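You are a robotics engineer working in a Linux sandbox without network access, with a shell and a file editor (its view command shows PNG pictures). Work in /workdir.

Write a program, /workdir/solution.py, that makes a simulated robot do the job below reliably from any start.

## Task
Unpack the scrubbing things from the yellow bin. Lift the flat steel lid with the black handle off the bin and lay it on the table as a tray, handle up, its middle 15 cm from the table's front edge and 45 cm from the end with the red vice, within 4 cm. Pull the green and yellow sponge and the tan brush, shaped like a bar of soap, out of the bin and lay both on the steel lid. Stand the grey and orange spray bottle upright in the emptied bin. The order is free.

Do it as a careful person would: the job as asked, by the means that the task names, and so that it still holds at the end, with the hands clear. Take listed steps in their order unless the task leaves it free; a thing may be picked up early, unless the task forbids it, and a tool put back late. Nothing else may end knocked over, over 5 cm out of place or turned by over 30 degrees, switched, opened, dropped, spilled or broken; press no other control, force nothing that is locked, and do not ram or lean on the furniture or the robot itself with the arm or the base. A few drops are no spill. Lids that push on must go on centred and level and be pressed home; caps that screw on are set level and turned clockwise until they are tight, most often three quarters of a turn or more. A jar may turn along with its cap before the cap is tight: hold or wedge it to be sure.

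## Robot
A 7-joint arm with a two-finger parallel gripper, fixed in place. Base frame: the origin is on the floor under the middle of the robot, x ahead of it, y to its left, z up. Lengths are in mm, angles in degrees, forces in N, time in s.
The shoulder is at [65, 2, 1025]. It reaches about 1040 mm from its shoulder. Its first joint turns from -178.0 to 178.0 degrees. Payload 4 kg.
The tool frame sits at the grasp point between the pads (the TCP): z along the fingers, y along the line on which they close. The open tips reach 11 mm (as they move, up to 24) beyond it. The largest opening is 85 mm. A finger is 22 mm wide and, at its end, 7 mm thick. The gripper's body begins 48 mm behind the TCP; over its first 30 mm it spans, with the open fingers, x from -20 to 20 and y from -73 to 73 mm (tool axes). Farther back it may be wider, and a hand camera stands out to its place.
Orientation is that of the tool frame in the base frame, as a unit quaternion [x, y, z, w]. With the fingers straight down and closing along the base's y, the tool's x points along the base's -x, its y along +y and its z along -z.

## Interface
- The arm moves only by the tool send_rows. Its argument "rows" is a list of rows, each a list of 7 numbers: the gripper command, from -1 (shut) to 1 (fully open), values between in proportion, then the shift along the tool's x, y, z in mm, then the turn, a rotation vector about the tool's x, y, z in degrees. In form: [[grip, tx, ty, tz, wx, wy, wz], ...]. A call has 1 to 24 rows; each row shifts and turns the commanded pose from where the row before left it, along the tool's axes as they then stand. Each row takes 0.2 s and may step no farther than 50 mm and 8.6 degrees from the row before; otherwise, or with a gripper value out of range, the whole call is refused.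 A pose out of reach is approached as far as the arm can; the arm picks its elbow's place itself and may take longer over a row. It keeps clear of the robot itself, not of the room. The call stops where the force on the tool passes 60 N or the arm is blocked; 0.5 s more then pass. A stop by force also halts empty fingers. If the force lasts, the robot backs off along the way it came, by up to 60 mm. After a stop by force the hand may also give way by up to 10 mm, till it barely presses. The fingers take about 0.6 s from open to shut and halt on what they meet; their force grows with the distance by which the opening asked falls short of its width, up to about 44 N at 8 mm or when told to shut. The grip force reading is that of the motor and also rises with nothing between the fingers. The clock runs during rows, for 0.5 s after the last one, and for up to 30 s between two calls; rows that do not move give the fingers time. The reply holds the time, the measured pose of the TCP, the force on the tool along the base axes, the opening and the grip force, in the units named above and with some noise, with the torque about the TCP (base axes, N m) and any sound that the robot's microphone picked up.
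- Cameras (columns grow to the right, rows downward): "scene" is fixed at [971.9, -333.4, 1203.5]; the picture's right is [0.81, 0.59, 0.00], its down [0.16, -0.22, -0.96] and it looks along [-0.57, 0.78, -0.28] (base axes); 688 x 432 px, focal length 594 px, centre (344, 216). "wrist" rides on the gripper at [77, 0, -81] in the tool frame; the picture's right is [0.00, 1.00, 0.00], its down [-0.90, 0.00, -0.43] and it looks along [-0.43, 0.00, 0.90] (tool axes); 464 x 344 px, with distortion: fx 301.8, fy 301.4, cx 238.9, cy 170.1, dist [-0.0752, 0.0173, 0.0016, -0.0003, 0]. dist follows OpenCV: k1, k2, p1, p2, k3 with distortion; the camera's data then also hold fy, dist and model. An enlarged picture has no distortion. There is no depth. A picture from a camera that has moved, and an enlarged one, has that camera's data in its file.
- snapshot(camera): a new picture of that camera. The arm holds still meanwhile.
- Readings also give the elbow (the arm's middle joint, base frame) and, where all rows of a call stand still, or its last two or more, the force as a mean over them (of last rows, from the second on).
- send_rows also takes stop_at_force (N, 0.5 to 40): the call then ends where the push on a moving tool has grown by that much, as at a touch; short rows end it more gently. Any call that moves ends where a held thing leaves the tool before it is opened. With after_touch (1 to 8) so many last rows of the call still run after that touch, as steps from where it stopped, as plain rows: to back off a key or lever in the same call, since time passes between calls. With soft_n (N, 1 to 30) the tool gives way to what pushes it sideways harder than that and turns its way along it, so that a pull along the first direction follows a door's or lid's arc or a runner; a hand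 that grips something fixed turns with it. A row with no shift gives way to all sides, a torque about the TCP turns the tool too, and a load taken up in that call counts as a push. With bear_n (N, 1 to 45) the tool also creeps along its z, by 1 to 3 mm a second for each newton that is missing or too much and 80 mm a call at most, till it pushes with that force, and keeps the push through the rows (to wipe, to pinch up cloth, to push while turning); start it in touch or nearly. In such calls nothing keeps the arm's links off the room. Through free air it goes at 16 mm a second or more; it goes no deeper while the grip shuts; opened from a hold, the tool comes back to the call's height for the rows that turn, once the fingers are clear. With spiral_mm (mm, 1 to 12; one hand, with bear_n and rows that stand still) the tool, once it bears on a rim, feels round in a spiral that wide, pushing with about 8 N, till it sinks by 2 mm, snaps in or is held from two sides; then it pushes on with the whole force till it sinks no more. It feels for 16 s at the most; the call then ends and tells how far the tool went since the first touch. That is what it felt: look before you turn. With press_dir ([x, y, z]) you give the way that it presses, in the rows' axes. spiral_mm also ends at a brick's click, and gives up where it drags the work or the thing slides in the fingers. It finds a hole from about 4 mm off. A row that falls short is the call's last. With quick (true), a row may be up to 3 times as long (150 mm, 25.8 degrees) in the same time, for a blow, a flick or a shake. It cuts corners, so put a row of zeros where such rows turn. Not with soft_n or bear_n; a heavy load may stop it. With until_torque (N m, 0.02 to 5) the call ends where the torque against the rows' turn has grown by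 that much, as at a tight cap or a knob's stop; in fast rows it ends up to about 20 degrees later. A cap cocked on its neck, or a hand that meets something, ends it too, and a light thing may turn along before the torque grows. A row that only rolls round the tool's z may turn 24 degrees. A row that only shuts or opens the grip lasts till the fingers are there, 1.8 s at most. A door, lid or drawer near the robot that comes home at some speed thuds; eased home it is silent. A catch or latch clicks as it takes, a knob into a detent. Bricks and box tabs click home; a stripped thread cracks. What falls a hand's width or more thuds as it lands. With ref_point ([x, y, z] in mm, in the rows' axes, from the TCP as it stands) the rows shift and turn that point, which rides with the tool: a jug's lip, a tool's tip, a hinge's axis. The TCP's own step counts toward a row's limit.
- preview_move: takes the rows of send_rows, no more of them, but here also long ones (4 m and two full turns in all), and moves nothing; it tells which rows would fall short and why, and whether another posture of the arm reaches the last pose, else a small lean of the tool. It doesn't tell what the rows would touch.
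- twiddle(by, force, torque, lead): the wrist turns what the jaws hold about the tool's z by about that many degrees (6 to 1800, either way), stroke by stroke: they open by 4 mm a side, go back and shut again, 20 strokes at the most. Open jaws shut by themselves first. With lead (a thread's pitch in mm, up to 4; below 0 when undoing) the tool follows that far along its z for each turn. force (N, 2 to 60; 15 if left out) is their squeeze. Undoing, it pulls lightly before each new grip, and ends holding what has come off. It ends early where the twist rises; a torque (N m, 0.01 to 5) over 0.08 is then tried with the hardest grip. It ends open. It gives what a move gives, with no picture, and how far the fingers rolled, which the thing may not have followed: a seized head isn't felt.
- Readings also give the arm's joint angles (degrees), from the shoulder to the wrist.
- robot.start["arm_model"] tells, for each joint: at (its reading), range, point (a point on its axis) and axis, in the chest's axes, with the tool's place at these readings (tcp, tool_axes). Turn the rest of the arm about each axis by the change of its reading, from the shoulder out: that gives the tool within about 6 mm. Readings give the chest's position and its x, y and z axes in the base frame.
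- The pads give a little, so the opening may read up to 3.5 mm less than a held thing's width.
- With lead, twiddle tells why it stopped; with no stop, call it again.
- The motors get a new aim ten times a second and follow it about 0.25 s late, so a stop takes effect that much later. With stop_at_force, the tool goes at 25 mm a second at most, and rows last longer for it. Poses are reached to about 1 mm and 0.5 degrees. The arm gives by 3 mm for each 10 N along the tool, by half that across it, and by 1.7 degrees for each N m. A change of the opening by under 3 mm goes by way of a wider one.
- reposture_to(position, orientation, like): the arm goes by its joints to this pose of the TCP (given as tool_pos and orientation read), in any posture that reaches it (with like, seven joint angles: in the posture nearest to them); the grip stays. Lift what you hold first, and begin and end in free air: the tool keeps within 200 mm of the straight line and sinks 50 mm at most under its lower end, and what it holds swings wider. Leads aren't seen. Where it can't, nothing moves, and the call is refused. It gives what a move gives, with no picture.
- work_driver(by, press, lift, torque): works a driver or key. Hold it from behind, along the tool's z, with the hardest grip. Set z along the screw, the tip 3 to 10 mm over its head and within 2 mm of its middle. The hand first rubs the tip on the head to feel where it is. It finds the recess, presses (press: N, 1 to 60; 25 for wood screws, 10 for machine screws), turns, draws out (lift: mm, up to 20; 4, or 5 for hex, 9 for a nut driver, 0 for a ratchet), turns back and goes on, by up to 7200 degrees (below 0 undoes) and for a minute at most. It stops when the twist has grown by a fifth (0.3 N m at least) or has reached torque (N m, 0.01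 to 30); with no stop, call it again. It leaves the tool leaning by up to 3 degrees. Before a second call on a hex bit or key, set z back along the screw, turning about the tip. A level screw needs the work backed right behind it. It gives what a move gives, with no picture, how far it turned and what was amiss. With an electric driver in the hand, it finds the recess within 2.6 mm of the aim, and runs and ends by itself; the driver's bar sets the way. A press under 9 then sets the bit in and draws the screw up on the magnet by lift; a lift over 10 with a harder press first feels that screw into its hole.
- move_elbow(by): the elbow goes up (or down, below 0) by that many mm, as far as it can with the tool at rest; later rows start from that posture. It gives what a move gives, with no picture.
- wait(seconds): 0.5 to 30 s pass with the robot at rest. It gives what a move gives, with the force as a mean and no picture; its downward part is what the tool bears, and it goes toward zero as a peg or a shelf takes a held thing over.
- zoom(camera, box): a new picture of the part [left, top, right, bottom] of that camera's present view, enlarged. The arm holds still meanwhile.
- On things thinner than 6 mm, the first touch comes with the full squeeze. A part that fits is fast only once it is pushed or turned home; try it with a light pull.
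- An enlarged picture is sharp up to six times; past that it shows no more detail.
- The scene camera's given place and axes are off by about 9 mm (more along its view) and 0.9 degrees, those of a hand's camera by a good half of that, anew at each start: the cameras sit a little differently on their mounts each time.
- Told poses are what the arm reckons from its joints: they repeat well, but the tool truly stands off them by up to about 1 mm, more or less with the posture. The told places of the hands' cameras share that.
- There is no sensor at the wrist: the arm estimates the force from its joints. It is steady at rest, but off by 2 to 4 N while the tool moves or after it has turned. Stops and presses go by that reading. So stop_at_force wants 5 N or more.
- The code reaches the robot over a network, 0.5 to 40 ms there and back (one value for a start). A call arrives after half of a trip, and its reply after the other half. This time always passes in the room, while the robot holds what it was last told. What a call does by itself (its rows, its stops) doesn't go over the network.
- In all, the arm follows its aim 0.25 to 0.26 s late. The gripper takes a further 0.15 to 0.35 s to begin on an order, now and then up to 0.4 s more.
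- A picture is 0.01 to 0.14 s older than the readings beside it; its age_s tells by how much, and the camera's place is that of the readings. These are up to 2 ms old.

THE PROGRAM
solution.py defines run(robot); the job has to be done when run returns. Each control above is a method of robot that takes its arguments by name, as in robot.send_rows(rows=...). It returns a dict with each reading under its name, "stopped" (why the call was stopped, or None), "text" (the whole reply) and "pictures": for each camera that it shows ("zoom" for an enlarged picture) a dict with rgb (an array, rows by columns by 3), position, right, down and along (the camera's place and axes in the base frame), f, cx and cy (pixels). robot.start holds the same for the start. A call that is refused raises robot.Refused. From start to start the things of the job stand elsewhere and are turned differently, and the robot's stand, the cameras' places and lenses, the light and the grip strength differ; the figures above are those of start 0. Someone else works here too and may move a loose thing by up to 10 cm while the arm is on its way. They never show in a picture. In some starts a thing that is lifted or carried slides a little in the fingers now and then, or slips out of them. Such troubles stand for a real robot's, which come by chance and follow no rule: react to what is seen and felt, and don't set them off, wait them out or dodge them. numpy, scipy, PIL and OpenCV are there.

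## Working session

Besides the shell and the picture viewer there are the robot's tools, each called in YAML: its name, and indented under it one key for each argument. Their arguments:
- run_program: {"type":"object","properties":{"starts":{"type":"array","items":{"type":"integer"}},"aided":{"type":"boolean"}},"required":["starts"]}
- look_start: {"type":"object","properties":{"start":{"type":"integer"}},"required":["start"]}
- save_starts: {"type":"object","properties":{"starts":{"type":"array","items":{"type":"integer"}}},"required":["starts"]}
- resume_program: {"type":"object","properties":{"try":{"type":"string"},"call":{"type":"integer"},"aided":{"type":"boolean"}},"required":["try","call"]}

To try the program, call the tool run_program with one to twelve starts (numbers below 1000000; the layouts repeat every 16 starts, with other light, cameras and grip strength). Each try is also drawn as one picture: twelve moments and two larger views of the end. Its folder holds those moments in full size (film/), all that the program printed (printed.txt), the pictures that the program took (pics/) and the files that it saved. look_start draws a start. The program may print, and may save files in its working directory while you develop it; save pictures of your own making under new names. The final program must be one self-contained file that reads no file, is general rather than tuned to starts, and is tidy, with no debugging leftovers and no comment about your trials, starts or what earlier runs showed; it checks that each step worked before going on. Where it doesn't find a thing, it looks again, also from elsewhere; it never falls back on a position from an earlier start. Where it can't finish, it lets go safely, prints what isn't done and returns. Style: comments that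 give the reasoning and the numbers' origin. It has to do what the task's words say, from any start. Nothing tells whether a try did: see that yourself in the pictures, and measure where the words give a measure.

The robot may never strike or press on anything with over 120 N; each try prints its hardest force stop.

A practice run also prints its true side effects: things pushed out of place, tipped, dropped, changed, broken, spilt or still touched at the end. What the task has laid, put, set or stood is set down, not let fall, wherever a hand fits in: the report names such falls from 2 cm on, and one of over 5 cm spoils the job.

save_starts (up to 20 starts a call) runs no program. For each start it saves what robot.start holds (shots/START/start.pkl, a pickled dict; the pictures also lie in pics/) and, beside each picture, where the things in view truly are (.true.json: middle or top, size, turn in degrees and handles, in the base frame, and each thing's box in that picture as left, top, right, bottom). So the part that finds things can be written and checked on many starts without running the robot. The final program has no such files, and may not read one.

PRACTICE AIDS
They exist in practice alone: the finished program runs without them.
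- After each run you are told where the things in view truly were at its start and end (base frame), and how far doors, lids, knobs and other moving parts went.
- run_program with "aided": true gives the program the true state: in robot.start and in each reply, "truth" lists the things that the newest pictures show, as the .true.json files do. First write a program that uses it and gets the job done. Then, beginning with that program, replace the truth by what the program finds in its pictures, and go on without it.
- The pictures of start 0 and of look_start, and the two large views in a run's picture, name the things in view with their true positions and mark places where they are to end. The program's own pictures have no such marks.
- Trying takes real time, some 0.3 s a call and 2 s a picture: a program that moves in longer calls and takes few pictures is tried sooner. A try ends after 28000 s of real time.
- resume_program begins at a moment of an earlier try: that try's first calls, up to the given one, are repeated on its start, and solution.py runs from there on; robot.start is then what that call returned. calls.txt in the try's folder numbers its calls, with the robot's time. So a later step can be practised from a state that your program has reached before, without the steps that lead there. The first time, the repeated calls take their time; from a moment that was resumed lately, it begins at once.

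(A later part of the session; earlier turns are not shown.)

```bash
cd /workdir; sed -n 1,420p dev/main.py
```

```text
"""Unpack the yellow bin: lid onto the table, brush and sponge onto the lid, bottle into the bin.

The work goes in rounds.  Each round looks at the things afresh and moves the first one that
is not where it belongs, so the same look checks the step before and notices whatever has
slipped or been moved.  Lengths are in mm, angles in degrees, forces in N.
"""
from collections import Counter, namedtuple
from contextlib import suppress
from itertools import product, takewhile

import cv2
import numpy as np
from scipy.optimize import least_squares, minimize
from scipy.spatial.transform import Rotation

UP = np.array([0., 0., 1.])
TABLE = 760                      # height of the table top
RIM, FLOOR = 125, 4              # heights of the bin's rim and of its inner floor
FROM_FRONT, FROM_END = 150, 450  # where the task wants the lid's middle
SWING = TABLE + 340              # for moves by the joints: the bottle's 225, the tips' 24, 50 of sag and a margin

# Where a thing is: its middle on the plan, the height of its lowest point, the heading of its x axis and,
# if it has fallen, how it is tipped about its y and x axes.
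Place = namedtuple('Place', 'xy z yaw pitch roll', defaults=(0, 0))
# A tool pose: the TCP, the heading of the tool's x, the fingers' lean toward it, their roll about it.
Pose = namedtuple('Pose', 'p yaw lean roll', defaults=(0,))
# An obstacle: an upright column on a rectangle.
Block = namedtuple('Block', 'xy yaw length width top')


class Setback(Exception):
    """A step did not go as planned; the things have to be looked at again."""


# ---------------------------------------------------------------- geometry

def wrap(angle):
    return (angle + 180) % 360 - 180


def heading(angle):
    return np.array([np.cos(np.radians(angle)), np.sin(np.radians(angle))])


def bearing(vector):
    return np.degrees(np.arctan2(vector[1], vector[0]))


def distance(a, b):
    return np.linalg.norm(np.subtract(a, b))


def spin(yaw):
    c, s = heading(yaw)
    return np.array([[c, -s, 0], [s, c, 0], [0, 0, 1]])


def to_world(place, points):
    return np.asarray(points) @ spin(place.yaw).T + (*place.xy, place.z)


def to_local(place, points):
    return (np.asarray(points) - (*place.xy, place.z)) @ spin(place.yaw)


def tool_axes(pose):
    (c, s), (a, b) = heading(pose.roll), heading(pose.lean)
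    return spin(pose.yaw) @ np.array([[a, 0, b], [-s * b, -c, s * a], [c * b, -s, -c * a]])


def pose_of(p, axes):
    return Pose(p, wrap(bearing(axes[:, 1]) + 90), bearing((-axes[2, 2], axes[2, 0])),
                -np.degrees(np.arcsin(np.clip(axes[2, 1], -1, 1))))


def on_tool(pose, points):
    return pose.p + np.asarray(points) @ tool_axes(pose).T


def raised(pose, by):
    return pose._replace(p=pose.p + by * UP)


def backed(pose, by):
    return pose._replace(p=on_tool(pose, (0, 0, -by)))


def polyline(corners, step=6):
    corners = np.array(corners, float)
    return np.vstack([np.linspace(a, b, int(distance(a, b) / step) + 2) for a, b in zip(corners, corners[1:])])


def prism(x0, x1, width, z0, z1, radius=0, y=0):
    """The corners of an upright box whose standing edges are rounded."""
    arc = radius * np.array([heading(a) for a in range(0, 360, 30)])
    plan = np.vstack([(x, y + side * (width / 2 - radius)) + arc
                      for x in (x0 + radius, x1 - radius) for side in (-1, 1)])
    plan = cv2.convexHull(plan.astype('f4'))[:, 0]
    return np.vstack([np.c_[plan, np.full(len(plan), z)] for z in (z0, z1)])


def slab(width, *outline):
    """The corners of a flat solid with that outline in x and z."""
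    return np.array([(x, side * width / 2, z) for x, z in outline for side in (-1, 1)])


def gaps(points, block):
    """How far each point is from the block; below 0 inside it."""
    out = abs((points[..., :2] - block.xy) @ spin(block.yaw)[:2, :2]) - (block.length / 2, block.width / 2)
    x, y, z = out[..., 0], out[..., 1], points[..., 2] - block.top
    outside = np.sqrt(np.maximum(x, 0) ** 2 + np.maximum(y, 0) ** 2 + np.maximum(z, 0) ** 2)
    return outside + np.minimum(np.maximum(np.maximum(x, y), z), 0)


def clearances(points, blocks):
    return np.array([gaps(points, block).min() for block in blocks] or [1e3])


# ---------------------------------------------------------------- the things and the hand

# size:    length, width and height of what it stands on and takes up
# columns: its solid parts, as (x, y, length, width, height)
# body:    its bulk, as a convex solid
# parts:   its coloured parts, as convex solids
# marks:   colour, x and z of the spots from which a search starts
# period:  the turn after which it looks the same
# sure:    the outline agreement (1 is perfect) from which a match is believed
# All sizes are the things' own, in their own axes.
Thing = namedtuple('Thing', 'size columns body parts marks period sure')
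THINGS = {
    'lid': Thing((262, 168, 3), [(0, 0, 262, 168, 3), (0, 0, 86, 10, 31)], prism(-131, 131, 168, 0, 3),
                 [('black', prism(-36, 36, 7, 23, 30, 3)), ('black', prism(-42, -35, 7, 3, 25, 3)),
                  ('black', prism(35, 42, 7, 3, 25, 3))], [('black', 0, 22)], 180, 0.6),
    # x points to the low front wall; the back wall has a ledge that juts inward.
    'bin': Thing((235, 150, RIM), [(0, 73, 235, 4, RIM), (0, -73, 235, 4, RIM), (114, 68, 5, 14, RIM),
                                   (114, -68, 5, 14, RIM), (-109, 0, 17, 150, RIM), (114, 0, 7, 150, 69)],
                 prism(-118, 117, 150, 0, RIM),
                 [('yellow', prism(-113, 115, 144, 0, 69)), ('yellow', prism(-118, -101, 148, 69, RIM)),
                  ('yellow', prism(-118, 117, 4, 69, RIM, y=72)), ('yellow', prism(-118, 117, 4, 69, RIM, y=-72))],
                 [('yellow', 0, 100)], 360, 0.5),
    'brush': Thing((95, 36, 34), [(0, 0, 95, 36, 34)], prism(-47, 47, 36, 0, 34, 12),
                   [('tan', prism(-47, 47, 35, 15, 33, 12)), ('bristly', prism(-41, 41, 28, 1, 15, 6))],
                   [('tan', 0, 24)], 180, 0.5),
    'sponge': Thing((90, 60, 32), [(0, 0, 90, 60, 32)], prism(-45, 45, 60, 0, 32, 8),
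                    [('green', prism(-45, 45, 60, 25, 31, 8)), ('yellow', prism(-45, 45, 60, 0, 25, 8))],
                    [('green', 0, 28), ('yellow', 0, 12)], 180, 0.5),
    # The origin is on the neck's axis and x points along the nozzle.  Parts: collar, stem, nozzle,
    # the trigger's two limbs, head, its tail, neck, shoulder.
    'bottle': Thing((86, 52, 225), [(0, 0, 86, 52, 125), (9, 0, 96, 34, 225)], prism(-43, 43, 52, 0, 88, 25),
                    [('orange', prism(-16, 16, 32, 165, 183, 16)), ('orange', prism(-10, 10, 20, 183, 195, 10)),
                     ('orange', prism(42, 55, 17, 204, 221)),
                     ('orange', slab(13, (30, 201), (37, 202), (44, 178), (39, 178))),
                     ('orange', slab(13, (39, 178), (44, 178), (42, 157), (38, 157))),
                     ('white', slab(23, (-27, 222), (41, 224), (41, 204), (10, 196), (-20, 194))),
                     ('white', slab(23, (-27, 222), (-32, 216), (-39, 186), (-34, 183), (-20, 194))),
                     ('grey', prism(-13, 13, 26, 138, 165, 13)),
                     ('grey', np.vstack([prism(-40, 40, 50, 72, 88, 24), prism(-14, 14, 28, 137, 138, 14)]))],
                    [('orange', 49, 213), ('orange', 0, 176)], 360, 0.3),
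}
HULLS = {name: np.vstack([thing.body] + [points for _, points in thing.parts]) for name, thing in THINGS.items()}
SCRUBBERS = ('brush', 'sponge')
ORDER = ('lid', *SCRUBBERS, 'bottle')
# The (pitch, roll) from which the search for a fallen thing starts; a fit makes up the 25 degrees between them.
TIPS = {'bin': [(0, 0)], 'lid': list(product((-35, 0, 35), (-45, 0, 45))),
        'bottle': list(product((-60, -30, 0, 30, 60), range(-90, 91, 30))),
        **dict.fromkeys(SCRUBBERS, list(product((-45, 0, 45), (0, 90, 180, -90))))}

# How each is held: the opening on the way to it, the opening asked when shut, the least and the most that the
# opening reads with it in the grip.  The pads give by up to 3.5 mm, and the sponge is squeezed by a quarter.
Grip = namedtuple('Grip', 'open shut least most')
GRIPS = {'lid': Grip(34, 0, 4, 14), 'brush': Grip(52, 0, 28, 41), 'sponge': Grip(76, 38, 30, 63),
         'bottle': Grip(70, 0, 19, 36)}


def tipped(place):
    return bool(place.pitch or place.roll)


def frame(name, place):
    """The thing's origin and axes."""
    (a, b), (c, s) = heading(place.pitch), heading(place.roll)
    axes = spin(place.yaw) @ np.array([[a, b * s, b * c], [0, c, -s], [-b, a * s, a * c]])
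    x, y = place.xy - axes[:2, 2] * THINGS[name].size[2] / 2
    return np.array([x, y, place.z - (HULLS[name] @ axes[2]).min()]), axes


def on_thing(name, place, points):
    origin, axes = frame(name, place)
    return origin + np.asarray(points) @ axes.T


def anchored(name, mark, point, *angles):
    """The place in which the thing, turned by those angles, has its mark at the point."""
    shift = point - on_thing(name, Place(np.zeros(2), 0, *angles), mark)
    return Place(shift[:2], shift[2], *angles)


def flattened(place):
    """The place with the thing lying on its nearest flat side."""
    return place._replace(pitch=0, roll=wrap(90 * round(place.roll / 90)))


def moved(name, pose, old, new):
    """Where a hand that holds the thing goes with it from the old place to the new."""
    (start, before), (end, after) = frame(name, old), frame(name, new)
    turn = after @ before.T
    return pose_of(end + turn @ (pose.p - start), turn @ tool_axes(pose))


def bounds(name, place):
    """The block that the thing takes up."""
    if not tipped(place):
        return Block(place.xy, place.yaw, *THINGS[name].size[:2], place.z + THINGS[name].size[2])
    points = to_local(place, on_thing(name, place, HULLS[name]))
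    low, high = points.min(0), points.max(0)
    return Block(to_world(place, (low + high) / 2)[:2], place.yaw, *(high - low)[:2], place.z + high[2])


def columns(name, place):
    if tipped(place):
        return [bounds(name, place)]
    return [Block(to_world(place, (x, y, 0))[:2], place.yaw, length, width, place.z + height)
            for x, y, length, width, height in THINGS[name].columns]


def footprint(name, place):
    block = bounds(name, place)
    x, y = block.length / 2, block.width / 2
    corners = [(x, y, 0), (x, -y, 0), (-x, -y, 0), (-x, y, 0), (x, y, 0)]
    return to_world(place._replace(xy=block.xy), polyline(corners, 10))


def as_held(name, place, grasp):
    """The place into which the closing pads bring a light thing: square to them and midway between them."""
    if name not in SCRUBBERS:
        return place
    along = heading(grasp.yaw)
    return Place(grasp.p[:2] + along * ((place.xy - grasp.p[:2]) @ along), place.z,
                 place.yaw + wrap(2 * (grasp.yaw - place.yaw)) / 2, place.pitch, flattened(place).roll)


def grip_for(name, place):
    """A thing that has fallen is less well known, and may show the fingers another side."""
    grip = GRIPS[name]
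    if not tipped(place):
        return grip
    if name not in SCRUBBERS:
        return grip._replace(open=46, most=grip.most + 8)
    share = bounds(name, flattened(place)).width / THINGS[name].size[1]
    return Grip(min(85, bounds(name, place).width + 24), grip.shut * share, grip.least * share, grip.most + 8)


def inset(points, name, place):
    """How far the outermost of the points lies inside that thing's outline on the plan."""
    return (np.array(THINGS[name].size[:2]) / 2 - abs(to_local(place, points)[..., :2])).min()


def tip_reach(opening):
    """The tips stand 11 mm past the TCP when open and swing out to 24 mm as they shut."""
    return 24 - 13 * (opening / 85) ** 2.4


def tips_at(point, opening, *angles):
    """The pose that has the fingertips centred over the point, and their lowest corner level with it."""
    pose, reach = Pose(np.zeros(3), *angles), tip_reach(opening)
    tips = on_tool(pose, np.array(list(product((-11, 11), (-opening / 2 - 7, opening / 2 + 7), [reach]))))
    return pose._replace(p=point - np.r_[tips.mean(0)[:2], tips[:, 2].min()])


def hand_points(opening):
    """Points on the hand, in tool axes: fingers and the gap that they sweep, knuckles, fittings, wrist."""
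    tip, half = tip_reach(opening), opening / 2
    finger = polyline([(0, tip), (half + 7, tip), (half + 13, tip - 20), (half + 13, tip - 36)])
    knuckles = polyline([(half + 13, tip - 36), (half + 31, tip - 42), (68, -78), (68, -88)])
    fittings = [(13, [(38, -112), (66, -91), (90, -80), (99, -104)]), (18, [(-36, -82), (-56, -82), (-56, -122)]),
                (45, [(38, -140), (76, -140), (76, -165)])]
    points = [(x, y, z) for x in (-11, 0, 11) for y, z in finger]
    points += [(x, y, z) for x in (-18, 0, 18) for y, z in knuckles]
    points += [(x, y, z) for y, outline in fittings for x, z in polyline(outline)]
    points += [(*heading(a) * (39 if z > -170 else 47), z) for z in range(-100, -320, -35) for a in range(0, 181, 30)]
    return np.vstack([points, np.multiply(points, (1, -1, 1))])


def finger_solids(opening):
    """Convex solids that enclose, with 4 mm to spare, what the wrist camera sees of the fingers."""
    tip, half = tip_reach(opening) + 4, opening / 2 - 4
    finger = [(half, tip), (half + 15, tip), (half + 21, tip - 24), (half + 21, tip - 46), (half, tip - 46)]
    knuckle = [(half, tip - 38), (half + 39, tip - 40), (72, -70), (8, -70)]
    return [np.array([(x, side * y, z) for x in (-depth, depth) for y, z in outline])
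            for side in (-1, 1) for depth, outline in ((15, finger), (22, knuckle))]


# ---------------------------------------------------------------- seeing

# Hue, its spread, least and most saturation, once the table top is balanced to grey.  The brush
# has a hue of about 31, the bottle's plastic 35 and the bin 46; the limits lie halfway between.
COLOURS = {'yellow': (54, 15.5, 0.2, 2), 'tan': (26, 12, 0.16, 0.64), 'orange': (28, 13, 0.42, 2),
           'green': (135, 45, 0.2, 2), 'red': (0, 14, 0.42, 2)}


def tint(pixels):
    """The usual tint of those pixels that are neither dark nor washed out."""
    pixels = pixels.reshape(-1, 3).astype(float)
    pixels = pixels[(pixels.min(1) > 50) & (pixels.max(1) < 245)]
    return np.median(pixels / pixels[:, 1:2], axis=0)


class Picture:
    """A picture with its camera's geometry, and a mask of the pixels that show the work freely."""

    def __init__(self, shot, cast, mount=np.zeros(6)):
        self.raw = shot['rgb']
        self.told = np.array(shot['position']), np.array([shot['right'], shot['down'], shot['along']]).T
        self.lens = np.array([[shot['f'], 0, shot['cx']], [0, shot.get('fy', shot['f']), shot['cy']], [0, 0, 1.]])
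        self.dist = np.array(shot.get('dist', np.zeros(5)), float)
        self.free = np.ones(self.raw.shape[:2], 'f4')
        self.balance(cast)
        self.remount(mount)

    def balance(self, cast):
        self.rgb, self.maps = (self.raw / cast / 255).astype('f4'), {}

    def remount(self, mount):
        """Correct the told camera pose by a shift and a turn in the camera's own axes."""
        p, axes = self.told
        self.p = p + axes @ mount[:3]
        self.axes = axes @ Rotation.from_rotvec(mount[3:], degrees=True).as_matrix()

    def project(self, points):
        q = (points - self.p) @ self.axes
        # The lens model holds near the picture only; points far off it are just kept outside.
        x, y = (np.clip(q[..., i] / np.maximum(q[..., 2], 1), -1.6, 1.6) for i in (0, 1))
        k1, k2, p1, p2, k3 = self.dist
        r = x * x + y * y
        gain = 1 + r * (k1 + r * (k2 + r * k3)) + 2 * (p1 * y + p2 * x)
        return np.stack([x * gain + p2 * r, y * gain + p1 * r], -1) * self.lens.diagonal()[:2] + self.lens[:2, 2]

    def rays(self, pixels):
        flat = cv2.undistortPoints(np.array(pixels, float).reshape(-1, 1, 2), self.lens, self.dist)[:, 0]
        return np.c_[flat, np.ones(len(flat))] @ self.axes.T

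    def on_plane(self, pixels, point, normal=UP):
        """Where the pixels' rays come down on the plane through the point."""
        rays = self.rays(pixels)
        return self.p + rays * ((point - self.p) @ normal) / np.minimum(rays @ normal, -1e-3)[:, None]

    def sample(self, image, grid):
        return cv2.remap(image, self.project(grid).astype('f4'), None, cv2.INTER_LINEAR)

    def hide(self, solid):
        cv2.fillConvexPoly(self.free, cv2.convexHull(self.project(solid).astype('i4')), 0)

    def hide_walls(self, bin_place, point):
        """Hide those faces of the bin's walls that stand between the camera and the point."""
        eye, there = to_local(bin_place, [self.p, point])
        rays = self.rays(np.indices(self.free.shape)[::-1].reshape(2, -1).T) @ spin(bin_place.yaw)
        for axis, at, top in ((0, -118, RIM), (0, -98, RIM), (0, 112, 72), (1, -69, RIM), (1, 69, RIM),
                              (1, -76, RIM), (1, 76, RIM)):
            if (eye[axis] - at) * (there[axis] - at) < 0:
                far = (at - eye[axis]) / (rays[:, axis] + 1e-9)
                x, y, z = (eye + far[:, None] * rays).T
                self.free[((far > 0) & (abs(x) < 121) & (abs(y) < 78) & (z < top)).reshape(self.free.shape)] = 0

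    def colour(self, name):
        """For each pixel, from -1 (surely not) to 1 (surely), whether it has that colour."""
        if name not in self.maps:
            hue, saturation, value = cv2.split(cv2.cvtColor(cv2.GaussianBlur(self.rgb, (0, 0), 0.8), cv2.COLOR_RGB2HSV))
            red, _, blue = cv2.split(cv2.GaussianBlur(self.rgb, (0, 0), 1.2))
            # The bottle's plastic is 7 to 10 % bluer than the wood, the floor only 3 to 4 %.
            bluer = (blue - red) / (value + 0.02)
            cool = (bluer - 0.04) / 0.03
            light = value / np.percentile(value, 70)
            if name == 'black':  # at most half as light as what is round it, and thinner than a shadow: under 16 mm
                width = int(16 * self.lens[0, 0] / max(self.p[2] - TABLE - RIM - 30, 110)) | 1
                around = cv2.morphologyEx(value, cv2.MORPH_CLOSE, np.ones((width, width)))
                tests = [(0.65 - value / (around + 1e-3)) / 0.15, -self.colour('green')]
            elif name == 'bristly':  # light and dark within a few pixels, which a plain edge is not
                most, least = (cv2.morphologyEx(value, way, np.ones((7, 7))) for way in (cv2.MORPH_CLOSE, cv2.MORPH_OPEN))
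                tests = [(cv2.blur(1 - least / (most + 1e-3), (5, 5)) - 0.09) / 0.05, -self.colour('tan')]
            elif name == 'white':
                tests = [np.maximum(cool, (self.raw.min(2) - 240.) / 8), (light - 0.58) / 0.1]
            elif name == 'grey':
                tests = [cool + 0.3, (0.44 - abs(light - 0.66)) / 0.1, (0.3 - saturation) / 0.05]
            elif name == 'wood':
                tests = [-bluer / 0.06, (0.25 - saturation) / 0.05, (light - 0.35) / 0.1]
            else:
                middle, spread, least, most = COLOURS[name]
                tests = [(spread - abs(wrap(hue - middle))) / 4, (saturation - least) / 0.08,
                         (most - saturation) / 0.08, (value - 0.06) / 0.04]
            self.maps[name] = np.clip(np.min(tests, axis=0), -1, 1).astype('f4')
        return self.maps[name]

    def blobs(self, colour, z):
        """The patches of a colour, if they lie at height z: (area in mm2, xy), the largest first."""
        mask = (self.colour(colour) * self.free > 0).astype('u1')
        mask = cv2.morphologyEx(mask, cv2.MORPH_OPEN, np.ones((2, 2)))  # parts patches joined by a mere fringe
        count, _, stats, middles = cv2.connectedComponentsWithStats(mask)
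        if count < 2:
            return []
        points = self.on_plane(middles[1:], z * UP)
        areas = stats[1:, cv2.CC_STAT_AREA] * ((points - self.p) @ self.axes[:, 2] / self.lens[0, 0]) ** 2
        return [(areas[i], points[i, :2]) for i in np.argsort(-areas) if distance(points[i], self.p) < 2500]

    def outline_match(self, name, place, band):
        """Draw the thing, and test a band of pixels on both sides of each colour's outline.

        Returns the weight that agrees less that which does not, the weight in view, and all of it.
        """
        origin, axes = frame(name, place)
        # Far parts first; the sparse bristles hide nothing.
        solids = sorted(((colour, origin + points @ axes.T) for colour, points in THINGS[name].parts),
                        key=lambda solid: (solid[0] != 'bristly', -distance(solid[1].mean(0), self.p)))
        drawn = [(colour, self.project(points)) for colour, points in solids]
        pixels = np.vstack([points for _, points in drawn]).astype(int)
        low, high = pixels.min(0) - 2 * band, pixels.max(0) + 2 * band
        if (high < 0).any() or (low > self.free.shape[::-1]).any():
            return np.zeros(3)
        hulls = [(colour, cv2.convexHull(((points - low) * 16).astype('i4'))) for colour, points in drawn]

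        def crop(image):
```

```bash
cd /workdir; sed -n 420,800p dev/main.py
```

```text
        def crop(image):
            return cv2.warpAffine(image, np.c_[np.eye(2), -low], tuple(high - low), flags=cv2.INTER_NEAREST)

        total, free = np.zeros(3), crop(self.free)
        for wanted in {colour for colour, _ in hulls}:
            mask = np.zeros(free.shape, 'u1')
            for colour, hull in hulls:
                cv2.fillConvexPoly(mask, hull, 255 * (colour == wanted), cv2.LINE_AA, 4)
            mask, seen = mask.astype('f4') / 255, crop(self.colour(wanted))
            # Narrow shadows look like bristles, so these have less say.
            weight = (mask - cv2.blur(mask, (2 * band + 1, 2 * band + 1))) * (0.35 if wanted == 'bristly' else 1)
            # The sponge's yellow has no outline against the bin's.
            if not (name == 'sponge' and wanted == 'yellow' and (np.minimum(weight, 0) * seen).sum() < 0):
                total += (weight * free * seen).sum(), abs(weight * free).sum(), abs(weight).sum()
        return total

    def share_in_view(self, name, place):
        _, in_view, whole = self.outline_match(name, place, 6)
        return in_view / (whole + 1)


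def agreement(name, place, pictures, band=6):
    """How well the outlines agree, up to 1.  A match that is partly hidden counts for less."""
    match, in_view, whole = np.sum([picture.outline_match(name, place, band) for picture in pictures], axis=0)
    return match / (np.sqrt(in_view * whole) + 10)


def settle(name, place, pictures, steps=(8, 4, 2, 1, 0.5)):
    """Shift and turn the place, in ever smaller steps, till the outlines agree best."""
    lever = max(abs(points[:, 0]).max() for _, points in THINGS[name].parts)
    for step in steps:
        band = int(max(6, 1.5 * step))
        best = agreement(name, place, pictures, band)
        for _ in range(12):
            tries = [place._replace(xy=place.xy + step * heading(place.yaw + a)) for a in range(0, 360, 90)]
            tries += [place._replace(yaw=place.yaw + np.degrees(side * step / lever)) for side in (-1, 1)]
            scores = [agreement(name, tried, pictures, band) for tried in tries]
            if max(scores) <= best:
                break
            best, place = max(scores), tries[np.argmax(scores)]
    return best, place


def settle_freely(name, place, pictures):
    """Let the height and the tilt vary too.  That takes pictures from several sides."""
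    middle = THINGS[name].parts[0][1].mean(0)
    x = np.r_[on_thing(name, place, middle), place[2:]]

    def place_at(x):
        free = anchored(name, middle, x[:3], *x[3:])
        return free._replace(z=max(free.z, TABLE))

    for step, band in ((12, 12), (6, 6), (3, 6)):
        simplex = x + step * np.vstack([np.zeros(6), np.diag((1, 1, 1, 1, 1, 1.5))])
        fit = minimize(lambda x: -agreement(name, place_at(x), pictures, band), x, method='Nelder-Mead',
                       options=dict(initial_simplex=simplex, maxfev=150))
        x = fit.x
    return -fit.fun, place_at(np.r_[x[:3], wrap(x[3:])])


def best_first(scored):
    return sorted(scored, key=lambda entry: -entry[0])


def refine(name, place, pictures, free=False):
    """The best match near the place: (score, place)."""
    if name != 'lid':
        return (settle_freely if free else settle)(name, place, pictures)
    # A cable can look like the handle, but has no plate round it.
    if not free:
        return fit_plate(pictures, place, LEVEL)[:2]
    _, place = settle_freely(name, place, pictures)
    bar = on_thing(name, place, (0, 0, 26))  # the thin handle says little about the roll round it
    rolled = [anchored(name, (0, 0, 26), bar, place.yaw, place.pitch, place.roll + by) for by in range(-24, 25, 6)]
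    return best_first(fit_plate(pictures, start, ASLANT)[:2] for start in rolled)[0]


def truly_aslant(name, free, flat):
    """Whether the free match is to be believed over the flat one.  It always fits a little better."""
    (free_score, aslant), (score, level) = free, flat
    tilt = abs(wrap(np.subtract(aslant[3:], level[3:]))).max()
    higher = np.subtract(*(on_thing(name, place, THINGS[name].parts[0][1].mean(0))[2] for place in (aslant, level)))
    return score < THINGS[name].sure or free_score > score + 0.04 and (tilt > 10 or higher > 7)


def candidates(name, pictures, z, tips=((0, 0),)):
    """Rough matches of a thing that rests at height z, tipped by one of those (pitch, roll); the best first."""
    thing, starts, picks = THINGS[name], [], []
    for (colour, x, height), picture, tip in product(thing.marks, pictures, tips):
        level = on_thing(name, Place(np.zeros(2), z, 0, *tip), (x, 0, height))[2]
        for area, xy in picture.blobs(colour, level)[:12]:
            if area > 60:
                turned = [anchored(name, (x, 0, height), np.r_[xy, level], yaw, *tip)._replace(z=z)
                          for yaw in range(0, thing.period, 15)]
                scored = best_first((agreement(name, place, [picture], 12), place) for place in turned)
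                starts += [(agreement(name, place, pictures, 12), place) for _, place in scored[:4]]
    for score, place in best_first(settle(name, place, pictures, (16, 8, 4))
                                   for _, place in best_first(starts)[:12 + len(tips)]):
        if all(distance(place.xy, other.xy) > 10 or abs(wrap(np.subtract(place[2:], other[2:]))).max() > 15
               for _, other in picks):
            picks.append((score, place))
    return picks


def locate(name, pictures, z, believed=None):
    """The best match of a thing that stands at height z, or lies there as it is believed to: (score, place)."""
    picks = [place for _, place in candidates(name, pictures, z)[:4]]
    if name == 'bin' and picks:  # only the notch tells its front from its back
        picks.append(picks[0]._replace(yaw=picks[0].yaw + 180))
    if believed:
        picks.append(flattened(believed)._replace(z=z))
    return best_first([refine(name, place, pictures) for place in picks] + [(0, None)])[0]


def plate_rim(place, grown=0):
    """Points along the edge of the lid's plate, their outward normals, and the plate's own normal."""
    length, width, thickness = THINGS['lid'].size
    points, normals = [], []
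    for side in (-1, 1):
        for x in np.arange(8 - length / 2, length / 2 - 7, 6):
            points.append((x, side * (width / 2 + grown), thickness))
            normals.append((0, side, 0))
        for y in np.arange(6 - width / 2, width / 2 - 5, 6):
            points.append((side * (length / 2 + grown), y, thickness))
            normals.append((side, 0, 0))
    origin, axes = frame('lid', place)
    return origin + points @ axes.T, normals @ axes.T, axes[:, 2]


def rim_edges(picture, place, reach):
    """The sharpest change of tone within reach of each rim point: its pixel, which points have one, which show."""
    points, normals, up = plate_rim(place)
    lines = points[:, None] + np.arange(-reach - 1, reach + 1.1, 0.5)[:, None] * normals[:, None]
    tones = np.mean([picture.sample(picture.rgb, lines + k * np.cross(up, normals)[:, None]) for k in (-2, 0, 2)], 0)
    jumps = np.linalg.norm(tones[:, 4:] - tones[:, :-4], axis=2)
    sharpest = jumps.argmax(1)
    showing = picture.sample(picture.free, lines).min(1) > 0.99
    found = showing & (jumps.max(1) > 0.025) & (sharpest > 0) & (sharpest < jumps.shape[1] - 1)
    return picture.project(lines[np.arange(len(lines)), sharpest + 2])[found], found, showing


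# How far each unknown of a plate fit may be off: x, y, z, yaw, pitch, roll, the widening of the plate by blur,
# and the shift and the turn of the camera's mount.  The mount is about 5 mm and half a degree off in all,
# mostly along its view; till that is known, it makes the plate seem higher or lower.
LEVEL = (20, 20, 4, 10, 0, 0, 1)
ASLANT = (20, 20, 20, 10, 10, 10, 1)
CALIBRATING = (20, 20, 0, 10, 0, 0, 1, 3, 3, 4, 0.3, 0.3, 0.3)


def fit_plate(pictures, place, spread):
    """Fit the plate's outline to edges, as bare steel has no colour of its own.

    The camera's mount can be fitted too: its error moves with the hand and the lid does not, so
    views from several sides tell the two apart.
    Returns the share of the visible rim that has an edge within 1.5 mm, the place and the mount.
    """
    guess = np.r_[frame('lid', place)[0], place[2:], np.zeros(len(spread) - 6)]

    def unpack(offsets):
        x = guess + offsets * spread
        return anchored('lid', (0, 0, 0), x[:3], *x[3:6]), x[6], x[7:]

    def misses(offsets):
        lid, grown, mount = unpack(offsets)
        points, normals, up = plate_rim(lid, grown)
        out = []
        for picture, (pixels, found, _) in zip(pictures, edges):
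            if len(mount):
                picture.remount(mount)
            if found.any():
                out += list(((picture.on_plane(pixels, points[0], up) - points[found]) * normals[found]).sum(1))
        return np.array(out)

    fit = np.zeros(len(spread))
    for reach in (12, 6, 3):
        edges = [rim_edges(picture, unpack(fit)[0], reach) for picture in pictures]
        cap = reach / 4  # so that stray edges have little say
        fit = least_squares(lambda x: np.r_[cap * np.tanh(misses(x) / cap) / 1.3, x], fit).x
        close = (abs(misses(fit)) < 1.5).sum()
    lid, _, mount = unpack(fit)
    showing = sum(edge[2].sum() for edge in edges)
    return close / max(showing, 80), lid if tipped(lid) else lid._replace(z=place.z), mount


def table_edge(pictures, origin, normal, offsets, span):
    """The line across which the wood begins, going along the normal from the origin.

    Returns the length over which that is seen, and the offset.  Offsets are 3 mm apart, and span
    lists the places along the line, 20 mm apart.
    """
    grid = to_world(Place(origin, TABLE, normal), np.stack(np.broadcast_arrays(offsets[:, None], span, 0), -1))
    seen = sum(picture.sample(picture.free, grid) for picture in pictures)
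    wood, light = (sum(picture.sample(picture.free * image(picture), grid) for picture in pictures) / (seen + 1e-3)
                   for image in (lambda picture: picture.colour('wood'), lambda picture: picture.rgb[..., 0]))
    steps = np.zeros(len(offsets))
    # The tint is noisy, so it is compared over up to 18 mm each way; the step in brightness sharpens the line.
    for k, tone in [(k, 2 * wood) for k in range(1, 7)] + [(1, 10 * np.log(light + 0.05))] * 2:
        both = (seen[2 * k:] > 0.5) & (seen[:-2 * k] > 0.5)
        steps[k:-k] += (np.clip(tone[2 * k:] - tone[:-2 * k], -1, 1) * both).sum(1) * 20 / 8
    return steps.max(), offsets[steps.argmax()]


def front_edge(pictures, origin, normals, offsets):
    """The best such line of several headings: the length seen, and a place on it that heads into the table."""
    span = np.arange(-1000, 1001, 20)
    length, offset, normal = max((*table_edge(pictures, origin, a, offsets, span), a) for a in normals)
    return length, Place(origin + offset * heading(normal), TABLE, normal)


# ---------------------------------------------------------------- moving

class Arm:
    """Straight moves of the tool, and what the arm can reach."""

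    def __init__(self, robot):
        self.robot, self.state, self.grip = robot, robot.start, 1.0
        self.shoulder = np.array([60., 0., 1025.])

    @property
    def opening(self):
        return self.state['gripper_width']

    @property
    def pose(self):
        return pose_of(np.array(self.state['tool_pos']), Rotation.from_quat(self.state['orientation']).as_matrix())

    def azimuth(self, point):
        return bearing(point[:2] - self.shoulder[:2])

    def to_wrist(self, pose):
        """The line from the shoulder to the wrist's centre, which is 310 behind the TCP."""
        return on_tool(pose, (0, 0, -310)) - self.shoulder

    def roll_of(self, pose):
        """About what the last joint reads in that pose, with the elbow on top."""
        return wrap(pose.yaw - self.azimuth(pose.p))

    def wound_up(self):
        """With the elbow on top the first joint points at the wrist.  Far from that, the elbow sags."""
        return abs(wrap(self.state['joint angles'][0] - bearing(self.to_wrist(self.pose)))) > 60

    def reaches(self, pose):
        """The links from the shoulder to the wrist are 421 and 314 long.

        The limits keep the elbow bent, the wrist ahead of the robot's body, its bend under 112 and its
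        roll off its stops.
        """
        line = self.to_wrist(pose)
        span = np.linalg.norm(line)
        ahead = line[:2] @ heading(self.azimuth(pose.p)) > 100 and (line[0] > -10 or abs(line[1]) > 350)
        if not (ahead and 300 < span < 718 and -130 < self.roll_of(pose) < 150):
            return False
        slope = np.arcsin(line[2] / span) - np.arccos((span ** 2 + 314 ** 2 - 421 ** 2) / (2 * span * 314))
        forearm = np.r_[heading(bearing(line)) * np.cos(slope), np.sin(slope)]
        return forearm @ tool_axes(pose)[:, 2] > np.cos(np.radians(112))

    def between(self, a, b, shares):
        """Poses on the line from a to b.  The hand turns the way that does not wind up the wrist."""
        turn = wrap(self.azimuth(b.p) - self.azimuth(a.p)) + self.roll_of(b) - self.roll_of(a)
        return [Pose(a.p + s * (b.p - a.p), a.yaw + s * turn, a.lean + s * (b.lean - a.lean),
                     a.roll + s * (b.roll - a.roll)) for s in shares]

    def send(self, rows, **options):
        try:
            self.state = self.robot.send_rows(rows=np.array(rows, float).tolist(), **options)
        except self.robot.Refused as why:
            raise Setback(f'the move was refused ({why})') from why
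        return self.state['stopped']

    def move(self, goal, speed=200, **options):
        """Go straight to the goal at that many mm/s.  Returns why it stopped short, or None."""
        last = self.pose
        turn = np.linalg.norm(np.subtract(self.between(last, goal, [1])[0][1:], last[1:]))
        # A row takes 0.2 s and may turn by 8.6 degrees.  Longer moves ease in and out.
        count = int(np.ceil(max(distance(goal.p, last.p) / (0.2 * speed), turn / min(8, speed / 22), 0.1)))
        steps = np.array([1.] * count if options or count < 2 else [0.3, 0.7] + [1.] * (count - 1) + [0.7, 0.3])
        rows = []
        for pose in self.between(last, goal, np.cumsum(steps) / steps.sum()):
            back = tool_axes(last).T
            rows.append([self.grip, *back @ (pose.p - last.p),
                         *Rotation.from_matrix(back @ tool_axes(pose)).as_rotvec(degrees=True)])
            last = pose
        for first in range(0, len(rows), 24):
            stopped = self.send(rows[first:first + 24], **options)
            if stopped:
                return stopped
        return None

    def is_at(self, goal, within=6):
        turn = Rotation.from_matrix(tool_axes(self.pose).T @ tool_axes(goal)).magnitude()
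        return distance(goal.p, self.pose.p) < within and np.degrees(turn) < within / 2

    def go(self, goal, speed=200):
        """A move on which nothing should be met or lost.  Returns whether the hand got there.

        An elbow that has drifted sideways runs the wrist into its stops, so it is raised for a second try.
        """
        for again in (False, True):
            if again:
                self.state = self.robot.move_elbow(by=400)
            stopped = self.move(goal, speed)
            if stopped and "robot's body" not in stopped:  # that is the arm keeping its distance, not a touch
                raise Setback(stopped)
            if self.is_at(goal):
                return True
        return False

    def swing_to(self, pose):
        """Go by the joints, and end with the elbow on top.  Returns whether there was such a way."""
        try:
            self.state = self.robot.reposture_to(
                position=pose.p.tolist(), orientation=Rotation.from_matrix(tool_axes(pose)).as_quat().tolist(),
                like=[bearing(self.to_wrist(pose)), 15, 0, 80, 0, 70, self.roll_of(pose)])
        except self.robot.Refused:
            return False
        if self.state['stopped']:
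            raise Setback(self.state['stopped'])
        return True

    def feel(self, goal, force):
        """Creep to the goal.  Returns how far short of it the hand was held up.

        The force reading wanders by up to 4 N, so a touch counts only if a second try gets no farther.
        """
        short = np.inf
        while self.move(goal, 22, stop_at_force=force):
            short, before = distance(goal.p, self.pose.p), short
            if short > before - 3:
                break
        return distance(goal.p, self.pose.p)

    def open_to(self, opening):
        """The fingers start up to 0.75 s late, so wait till they have come to rest."""
        self.grip = np.clip(opening / 42.5 - 1, -1, 1)
        for _ in range(4):
            before = self.opening
            self.send([[self.grip, 0, 0, 0, 0, 0, 0]] * 3)
            if abs(self.opening - opening) < 1.5 or abs(self.opening - before) < 0.5:
                break


# ---------------------------------------------------------------- the job

class Job:
    def __init__(self, robot):
        self.robot, self.arm = robot, Arm(robot)
        self.cast, self.mount = np.ones(3), np.zeros(6)
        self.at = {}          # where each thing was last seen or left
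        self.fixtures = []    # further obstacles
        self.goal = None      # the lid's place on the table
        self.load = np.zeros((0, 3))  # points of the held thing, in tool axes
        self.failed = []      # poses that the hand did not get to
        self.fallen = set()   # things that left the fingers and have not been set down since
        self.bottle_seen = False
        self.grip = None      # how the thing in hand is held
        self.tries = Counter()
        self.undone = list(ORDER)

    # ---- getting about

    def obstacles(self, *but):
        return self.fixtures + [block for name, place in self.at.items() if name not in but
                                for block in columns(name, place)]

    def hazards(self):
        """The odds and ends on the table are under 70 mm high; the bottle may be anywhere till it is seen."""
        return self.obstacles() + [Block(np.zeros(2), 0, 4e3, 4e3, TABLE + (70 if self.bottle_seen else 230))]

    def lifted(self, pose, z):
        """The pose brought up to height z, and drawn in toward the shoulder till it is in reach."""
        inward = -np.r_[heading(self.arm.azimuth(pose.p)), 0]
        high = raised(pose, max(0, z - pose.p[2]))
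        poses = (high._replace(p=high.p + k * inward) for k in range(0, 300, 10))
        return next((q for q in poses if self.arm.reaches(q)), pose)

    def travel(self, goal, speed=200):
        """Go by the lowest route that keeps 30 mm from everything, or no less than its ends do.

        Returns whether the hand got there.
        """
        arm, start = self.arm, self.arm.pose
```

```bash
cd /workdir; sed -n 800,1130p dev/main.py
```

```text
        arm, start = self.arm, self.arm.pose
        skin, blocks = np.vstack([hand_points(arm.opening), self.load]), self.hazards()
        needed = np.minimum(30, np.minimum(*(clearances(on_tool(end, skin), blocks) for end in (start, goal))) - 2)
        lower, higher = sorted((start.p[2], goal.p[2]))
        # The shares of the way at which the climb begins, it ends, and the descent begins.
        profiles = [(0, 0, 1)]
        if len(self.load):  # which is safest low down
            profiles += [(0, 0, 0.5), (0, 0, 0.7), (0, 0.2, 1), (0.2, 0.3, 1), (0.35, 0.45, 1), (0.5, 0.6, 1)]
        routes = [[start, goal]]
        for z, shares in product(higher + np.arange(0, 300, 30), profiles):
            low, *high = arm.between(start, goal, shares)
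            routes.append([start, raised(low, start.p[2] - low.p[2]), *(self.lifted(q, z) for q in high), goal])

        def cost(route):
            legs = list(zip(route, route[1:]))
            way = [q for a, b in legs for q in arm.between(a, b, np.linspace(0, 1, 20))]
            shortfall = (needed - clearances(np.array([on_tool(q, skin) for q in way]), blocks)).max()
            unreached = sum(not arm.reaches(q) for q in way) / 10
            exposure = sum(distance(a.p, b.p) * ((a.p[2] + b.p[2]) / 2 - lower + 50) for a, b in legs)
            return max(0, shortfall) + unreached + exposure / 5e4

        return all(arm.is_at(pose, 3) or arm.go(pose, speed) for pose in min(routes, key=cost)[1:])

    def unwind(self, goal=None):
        """Reset the arm's posture, high above the bottle: over the goal if possible, else at half reach."""
        arm = self.arm
        azimuth = np.clip(arm.azimuth((goal or arm.pose).p), -60, 60)
        home = Pose(np.r_[arm.shoulder[:2] + 520 * heading(azimuth), SWING], azimuth, 18)
        if arm.pose.p[2] < SWING - 30 and not self.travel(self.lifted(arm.pose, SWING)):
            self.travel(home)
        for pose in [self.lifted(goal or home, SWING), home]:
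            if min(pose.p[2], arm.pose.p[2]) > SWING - 30 and arm.swing_to(pose):
                return

    def get_to(self, pose):
        """Travel with the hand empty.  In straight moves a big turn of the hand drags the elbow aside."""
        arm = self.arm
        if abs(arm.roll_of(pose) - arm.roll_of(arm.pose)) < 60 and not arm.wound_up() and self.travel(pose):
            return True
        self.unwind(pose)
        return self.travel(pose)

    def viewpoint(self, target, away, slant=0, turn=0):
        """A pose from which the camera sees the target from about that far, slanting off the vertical.

        The camera sits at (77, 0, -81).  The middle of its view above the fingers is 18 degrees off their line.
        """
        azimuth, skin, blocks = self.arm.azimuth(target), hand_points(85), self.hazards()
        sight = np.r_[-heading(18)[1], 0, heading(18)[0]]

        def cost(steeper, inward, aside, farther):
            return abs(steeper) + inward / 8 + abs(aside) / 2.5 + farther / 4

        options = product(range(-slant // 2, 49 - slant, 4), (0, 30, 60, 90), range(-100, 101, 20), (0, 60, 120))
        for steeper, inward, aside, farther in sorted(options, key=lambda option: cost(*option)):
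            pose = Pose(np.zeros(3), azimuth + turn + aside, 18 + slant + steeper)
            camera = on_tool(pose, (away + farther) * sight + (77, 0, -81))
            pose = pose._replace(p=target - camera - np.r_[inward * heading(azimuth), 0])
            if self.arm.reaches(pose) and clearances(on_tool(pose, skin), blocks).min() > 25:
                return pose
        return None

    # ---- looking

    def picture(self):
        picture = Picture(self.robot.snapshot(camera='wrist')['pictures']['wrist'], self.cast, self.mount)
        for solid in finger_solids(self.arm.opening) + [self.load] * bool(len(self.load)):
            picture.hide(on_tool(self.arm.pose, solid))
        return picture

    def look(self, xy, z, *views):
        """Pictures of a point, one for each (distance, slant, turn) that is in reach."""
        pictures = []
        for view in views:
            pose = self.viewpoint(np.r_[xy, z], *view)
            if pose:
                self.get_to(pose)
                if self.arm.grip < 1:
                    self.arm.open_to(85)
                pictures.append(self.picture())
        return pictures

    def sweep(self, azimuths):
        """Overviews from 600 mm above the table, each some 70 degrees wide.  The arm cannot fold back past 90."""
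        pictures = []
        for azimuth in np.unique(np.clip(azimuths, -88, 88)):
            self.get_to(Pose(np.r_[self.arm.shoulder[:2] + 380 * heading(azimuth), TABLE + 490], azimuth, 48))
            pictures.append(self.picture())
        return pictures

    def host(self, name, place=None):
        """The bin or the lid, if the thing, where it is believed to be or at that place, is in or on it."""
        point = np.r_[(place or self.at[name]).xy, 0]
        return next((other for other in ('bin', 'lid') if name not in ('bin', 'lid') and other in self.at
                     and inset(point, other, self.at[other]) > 0), None)

    def levels(self, name):
        """The heights at which to look for the thing's foot.  Table, lid and bin floor are within 4 mm."""
        return {'bin': [TABLE], 'lid': [TABLE + RIM, TABLE]}.get(name, [TABLE + 2])

    def grounded(self, name, place):
        """The place with the thing lying flat on what is under it."""
        on_rim = name == 'lid' and place.z > TABLE + RIM / 2
        return flattened(place)._replace(z=TABLE + {'bin': FLOOR, 'lid': 3, None: RIM * on_rim}[self.host(name, place)])

    def hide_walls(self, name, place, pictures):
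        if name in SCRUBBERS:
            for picture in pictures:
                picture.hide_walls(self.at['bin'], np.r_[place.xy, place.z])

    def spot(self, name, pictures):
        """Take the thing's place from the pictures, if they show it lying flat."""
        score, place = best_first(locate(name, pictures, z, self.at.get(name)) for z in self.levels(name))[0]
        if score < THINGS[name].sure:
            return False
        if name == 'bottle' and truly_aslant(name, refine(name, place, pictures, free=True), (score, place)):
            return False
        self.at[name] = self.grounded(name, place)
        return True

    def close_look(self, name, place):
        if name == 'bottle':  # from above, its head hides the rest
            pictures = self.look(place.xy, TABLE + 170, (330, 35, 35), (330, 35, -35))
        else:  # from straight above, the bin's low front looks much like its back
            pictures = self.look(place.xy, TABLE + 70, *[(420, 32)] * (name == 'bin'), (400,))
        self.hide_walls(name, place, pictures)
        return pictures

    def examine(self, name, rough):
        """Take the thing's place, however it lies, from three close views, if they show it."""
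        slant = 34 if name in ('bottle', 'bin') else 20  # the steeper views see more of the bin's floor
        z = (rough.z + 2 * bounds(name, rough).top) / 3
        pictures = self.look(rough.xy, z, (360, slant, 55), (360, slant, -55), (360,))
        self.hide_walls(name, rough, pictures)
        pictures = [picture for picture in pictures if picture.share_in_view(name, rough) > 0.3]
        if len(pictures) < 2:
            return False
        # Each picture suggests its own starts: a roughly guessed tilt does not fit them all at once.
        starts = [rough] + [place for z, picture in product(self.levels(name), pictures)
                            for _, place in candidates(name, [picture], z, TIPS[name])[:4]]
        free = best_first(refine(name, start, pictures, name != 'bin') for start in starts)[0]
        flat = best_first(refine(name, self.grounded(name, start), pictures) for start in starts + [free[1]])[0]
        if max(free[0], flat[0]) < THINGS[name].sure:
            return False
        self.at[name] = free[1] if truly_aslant(name, free, flat) else self.grounded(name, flat[1])
        return True

    def search(self, name):
        """Look round where the thing was, at the bin and the lid, then over the whole table.  Examine what may be it."""
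        def views():
            for point in [self.at[other].xy for other in (name, 'bin', 'lid') if other in self.at]:
                for view in ((480, 0, 0), (450, 25, 50), (450, 25, -50)):
                    yield self.look(point, TABLE + 70, view)
            for azimuth in self.arm.azimuth(self.at[name].xy) + np.array([0, -30, -60, 30, 60]):
                yield self.sweep([azimuth])

        examined = []
        for pictures in views():
            hints = best_first(hint for z in self.levels(name) for hint in candidates(name, pictures, z, TIPS[name]))
            for score, rough in hints[:3]:
                if score > 0.7 * THINGS[name].sure and all(distance(rough.xy, xy) > 40 for xy in examined):
                    examined.append(rough.xy)
                    if self.examine(name, rough):
                        return
        self.tries[name] += 3  # such a search is worth one repeat only
        raise Setback(f'the {name} is not to be seen')

    def find(self, name):
        """Look at the thing from close by, and search for it if it has fallen or gone."""
        in_bin = self.host(name) == 'bin'
        if in_bin or name in self.fallen:
            self.find('bin')
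        aim = self.at[name in SCRUBBERS and self.host(name) or name]
        for _ in range(0 if name in self.fallen else 2):
            pictures = self.close_look(name, aim)
            if not self.spot(name, pictures):
                break
            if distance(aim.xy, self.at[name].xy) < 100:  # else it was seen too far aside
                for other in set(SCRUBBERS) - self.fallen - {name}:
                    if in_bin and name in SCRUBBERS and other in self.at and self.host(other) == 'bin':
                        self.spot(other, pictures)
                return
            aim = self.at[name]
        self.search(name)

    def still_there(self, name):
        """From the hand's present place, check that the thing has not been moved."""
        picture, believed = self.picture(), self.at[name]
        self.hide_walls(name, believed, [picture])
        # One close view cannot judge what is mostly hidden or leans; the guarded move and the grip will.
        if picture.share_in_view(name, believed) < 0.25 or tipped(believed) and name not in SCRUBBERS:
            return
        score, place = settle(name, believed, [picture], (4, 2, 1))
        x, y, _ = abs(to_local(believed, np.r_[place.xy, 0]))
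        shifted = x > 14 or y > 7 or abs(place.yaw - believed.yaw) > 9  # more than the open fingers allow for
        if score < 0.15 or shifted and score > agreement(name, believed, [picture]) + 0.06:
            raise Setback(f'the {name} is no longer where it was seen')

    # ---- the survey

    def survey(self):
        """Find the bin with its lid, the table's edges and the bottle, and tune the wrist camera."""
        scene = self.robot.start['pictures']['scene']
        hints = [xy for area, xy in Picture(scene, tint(scene['rgb'])).blobs('yellow', TABLE + 55) if area > 4000]
        self.arm.open_to(85)
        overviews = self.sweep(self.arm.azimuth(hints[0] if hints else self.arm.pose.p) + np.arange(-66, 67, 33))
        self.cast = tint(np.array([picture.raw for picture in overviews]))
        for picture in overviews:
            picture.balance(self.cast)
            hints += [xy for area, xy in picture.blobs('yellow', TABLE + 55) if area > 1500]
        middles = [picture.on_plane(picture.lens[:2, 2], TABLE * UP)[0, :2] for picture in overviews]
        views = overviews + self.find_lid(hints[:6] + middles)
        # Left and right of the bin, as the robot sees it, there is mostly bare wood.
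        beside = np.array([[(x, side * y, 0) for x in range(-50, 150, 8)] for side in (-1, 1) for y in range(170, 450, 8)])
        beside = to_world(self.at['bin']._replace(yaw=self.arm.azimuth(self.at['bin'].xy)), beside)
        self.cast = tint(np.array([picture.sample(cv2.blur(picture.raw, (5, 5)), beside) for picture in views]))
        for picture in views:
            picture.balance(self.cast)
            picture.remount(self.mount)
        self.measure_table(views)
        for name in SCRUBBERS:
            self.at[name] = self.at['bin']._replace(z=TABLE + FLOOR)
        _, bottle = best_first(locate('bottle', [picture], TABLE) for picture in overviews)[0]
        self.at['bottle'] = bottle or self.at['bin']._replace(xy=middles[0])
        self.find('bottle')
        self.bottle_seen = True

    def find_lid(self, hints):
        """Find the lid on the bin, and calibrate the wrist camera on it.  Returns the pictures used for that."""
        for xy in hints:
            if self.spot('lid', self.look(xy, TABLE + RIM, (450,))):
                lid = self.at['lid']
                # Opposite turns give the sideways error, two distances part shift from tilt, a slant gives depth.
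                views = self.look(lid.xy, lid.z, (340, 0, 100), (280,), (380, 28), (340, 0, -100))
                support, place, mount = fit_plate(views, lid, CALIBRATING)
                if support > THINGS['lid'].sure:
                    self.mount, self.at['lid'] = mount, place
                    self.at['bin'] = place._replace(z=TABLE)
                    return views
        raise Setback('the lid is not to be seen')

    def measure_table(self, pictures):
        """Find the front edge, the vice and the end beside it, and from them the lid's goal."""
        middle = self.at['bin'].xy
        azimuth = self.arm.azimuth(middle)
        for again in range(3):
            # The front edge runs between the robot and the bin.
            length, front = front_edge(pictures, middle, azimuth + np.arange(-75, 76, 2), np.arange(-450., -40, 3))
            reds = [blob for picture in pictures for blob in picture.blobs('red', TABLE + 55) if blob[0] > 4000]
            if length > 300 and reds:
                vice = best_first(reds)[0][1]
                self.fixtures = [Block(vice, front.yaw, 300, 240, TABLE + 150)]
                along = to_local(front, np.r_[vice, 0])[1]
                side = np.sign(along)
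                for back, view in ((FROM_END - 50, (450,)), (0, (620 - 60 * again, 28))):
                    pictures += self.look(to_world(front, (200, along - side * back, 0))[:2], TABLE, view)
                # From before the table its front face shows too, and makes the edge seem 15 mm nearer.
                above = [picture for picture in pictures if to_local(front, picture.p)[0] > 20]
                length, front = front_edge(above or pictures, front.xy, front.yaw + np.arange(-3, 3.1, 0.25),
                                           np.arange(-45., 55, 3))
                # The end is square to the front edge, and within 250 mm of the vice.
                depth, offset = table_edge(pictures, to_world(front, (300, along, 0))[:2], front.yaw - 90 * side,
                                           np.arange(-250., 250, 3), np.arange(-280, 281, 20))
                if length > 200 and depth > 120:
                    goal = to_world(front, (FROM_FRONT, along - side * (offset + FROM_END), 0))[:2]
                    self.goal = Place(goal, TABLE, front.yaw + 90)
                    return
            pictures += self.sweep(azimuth + np.array([-85, -45, 45, 85]) + 12 * again)
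        raise Setback('the edges of the table are not to be seen')

    # ---- planning

    def roomiest(self, options, opening, blocks, rise):
        """Of (cost, pose, ...) options, those in reach, as (cost, clearance, pose, ...) with the best first.

        Coming within 8 mm of a block adds to the cost, and so does being like a pose that has failed.
        """
        skin, top, out = hand_points(opening), max(block.top for block in blocks) + 10, []
        for cost, pose, *rest in options:
            if self.arm.reaches(pose) and self.arm.reaches(raised(pose, rise)):
                points = on_tool(pose, skin)
                near = [block for block in blocks if distance(block.xy, pose.p[:2]) < 200 + block.length]
                room = clearances(points[points[:, 2] < max(top, points[:, 2].min() + 1)], near)
                cost += sum(30 for failed in self.failed if distance(failed.p, pose.p) < 12
                            and abs(wrap(np.subtract(failed[1:], pose[1:]))).max() < 8)
                out.append((cost + (np.maximum(0, 8 - room) ** 2).sum() / 3, room.min(), pose, *rest))
        return sorted(out, key=lambda option: option[0])

    def on_table(self, xy):
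        """Whether a small thing with its middle there keeps 60 mm from the front edge."""
        return to_local(self.goal, np.r_[xy, 0])[1] < FROM_FRONT - 60

    def rise(self, name, place):
        """How far above its grasp the hand comes and goes: the thing's foot then clears what is round it."""
        if name == 'bottle' and tipped(place):  # it is stood up, not lifted
            return 70
        if place.z < TABLE + RIM - 20 and inset(np.r_[place.xy, 0], 'bin', self.at['bin']) > -30:
            return RIM + (45 if name == 'bottle' else 30)
        return 45 if name == 'bottle' or place.z > TABLE + 50 else 100

    def scrubber_grasps(self, name, place):
        """Ways to take the brush or the sponge across its width.

        The hand is 136 mm wide and the bin 142, so the hand may lean, roll, twist, and grip off the middle
        or less deep.  The few ways that fit are found by sampling, then sampling again round the best.
        """
        size, (origin, axes) = bounds(name, flattened(place)), frame(name, place)
        foot = origin + axes[:, 2] * THINGS[name].size[2] / 2 - UP * (size.top - place.z) / 2
        slack = self.grip.open - bounds(name, place).width - 9  # 4.5 mm a side is kept for errors
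        blocks, rise = self.obstacles(name), self.rise(name, place)
        # flip, lean, roll, twist, shift along and across, height of the tips over the thing's foot
        low, high = np.array([-1, -25, -14, -25, -25, -5, 5]), np.array([1, 25, 14, 25, 25, 5, 15])

        def options(samples):
            for sample in np.clip(samples, low, high):
                flip, lean, roll, twist, x, y, gap = sample
                cos, sin = heading(twist)
                if size.width * (1 / cos - 1) + 22 * abs(sin) + 2 * abs(y) < slack:
                    point = foot + x * axes[:, 0] + np.r_[y * heading(place.yaw + 90), gap]
                    pose = tips_at(point, size.width, place.yaw + twist + 180 * (flip > 0), lean, roll)
                    higher_tip = gap + size.width * abs(heading(roll)[1])
                    yield 1.5 * higher_tip + abs(lean) / 4 + abs(twist) / 3 + x * x / 30 + abs(y), pose, sample

        random = np.random.default_rng(0)
        ranked = self.roomiest(options(random.uniform(low, high, (4000, 7))), self.grip.open, blocks, rise)
        for spread in (0.12, 0.06, 0.03):
            best = np.reshape([option[-1] for option in ranked[:12]] * 40, (-1, 7))
            near = best + spread * (high - low) * random.normal(size=best.shape)
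            ranked = sorted(ranked + self.roomiest(options(near), self.grip.open, blocks, rise), key=lambda o: o[0])
        return [option[:3] for option in ranked]
```

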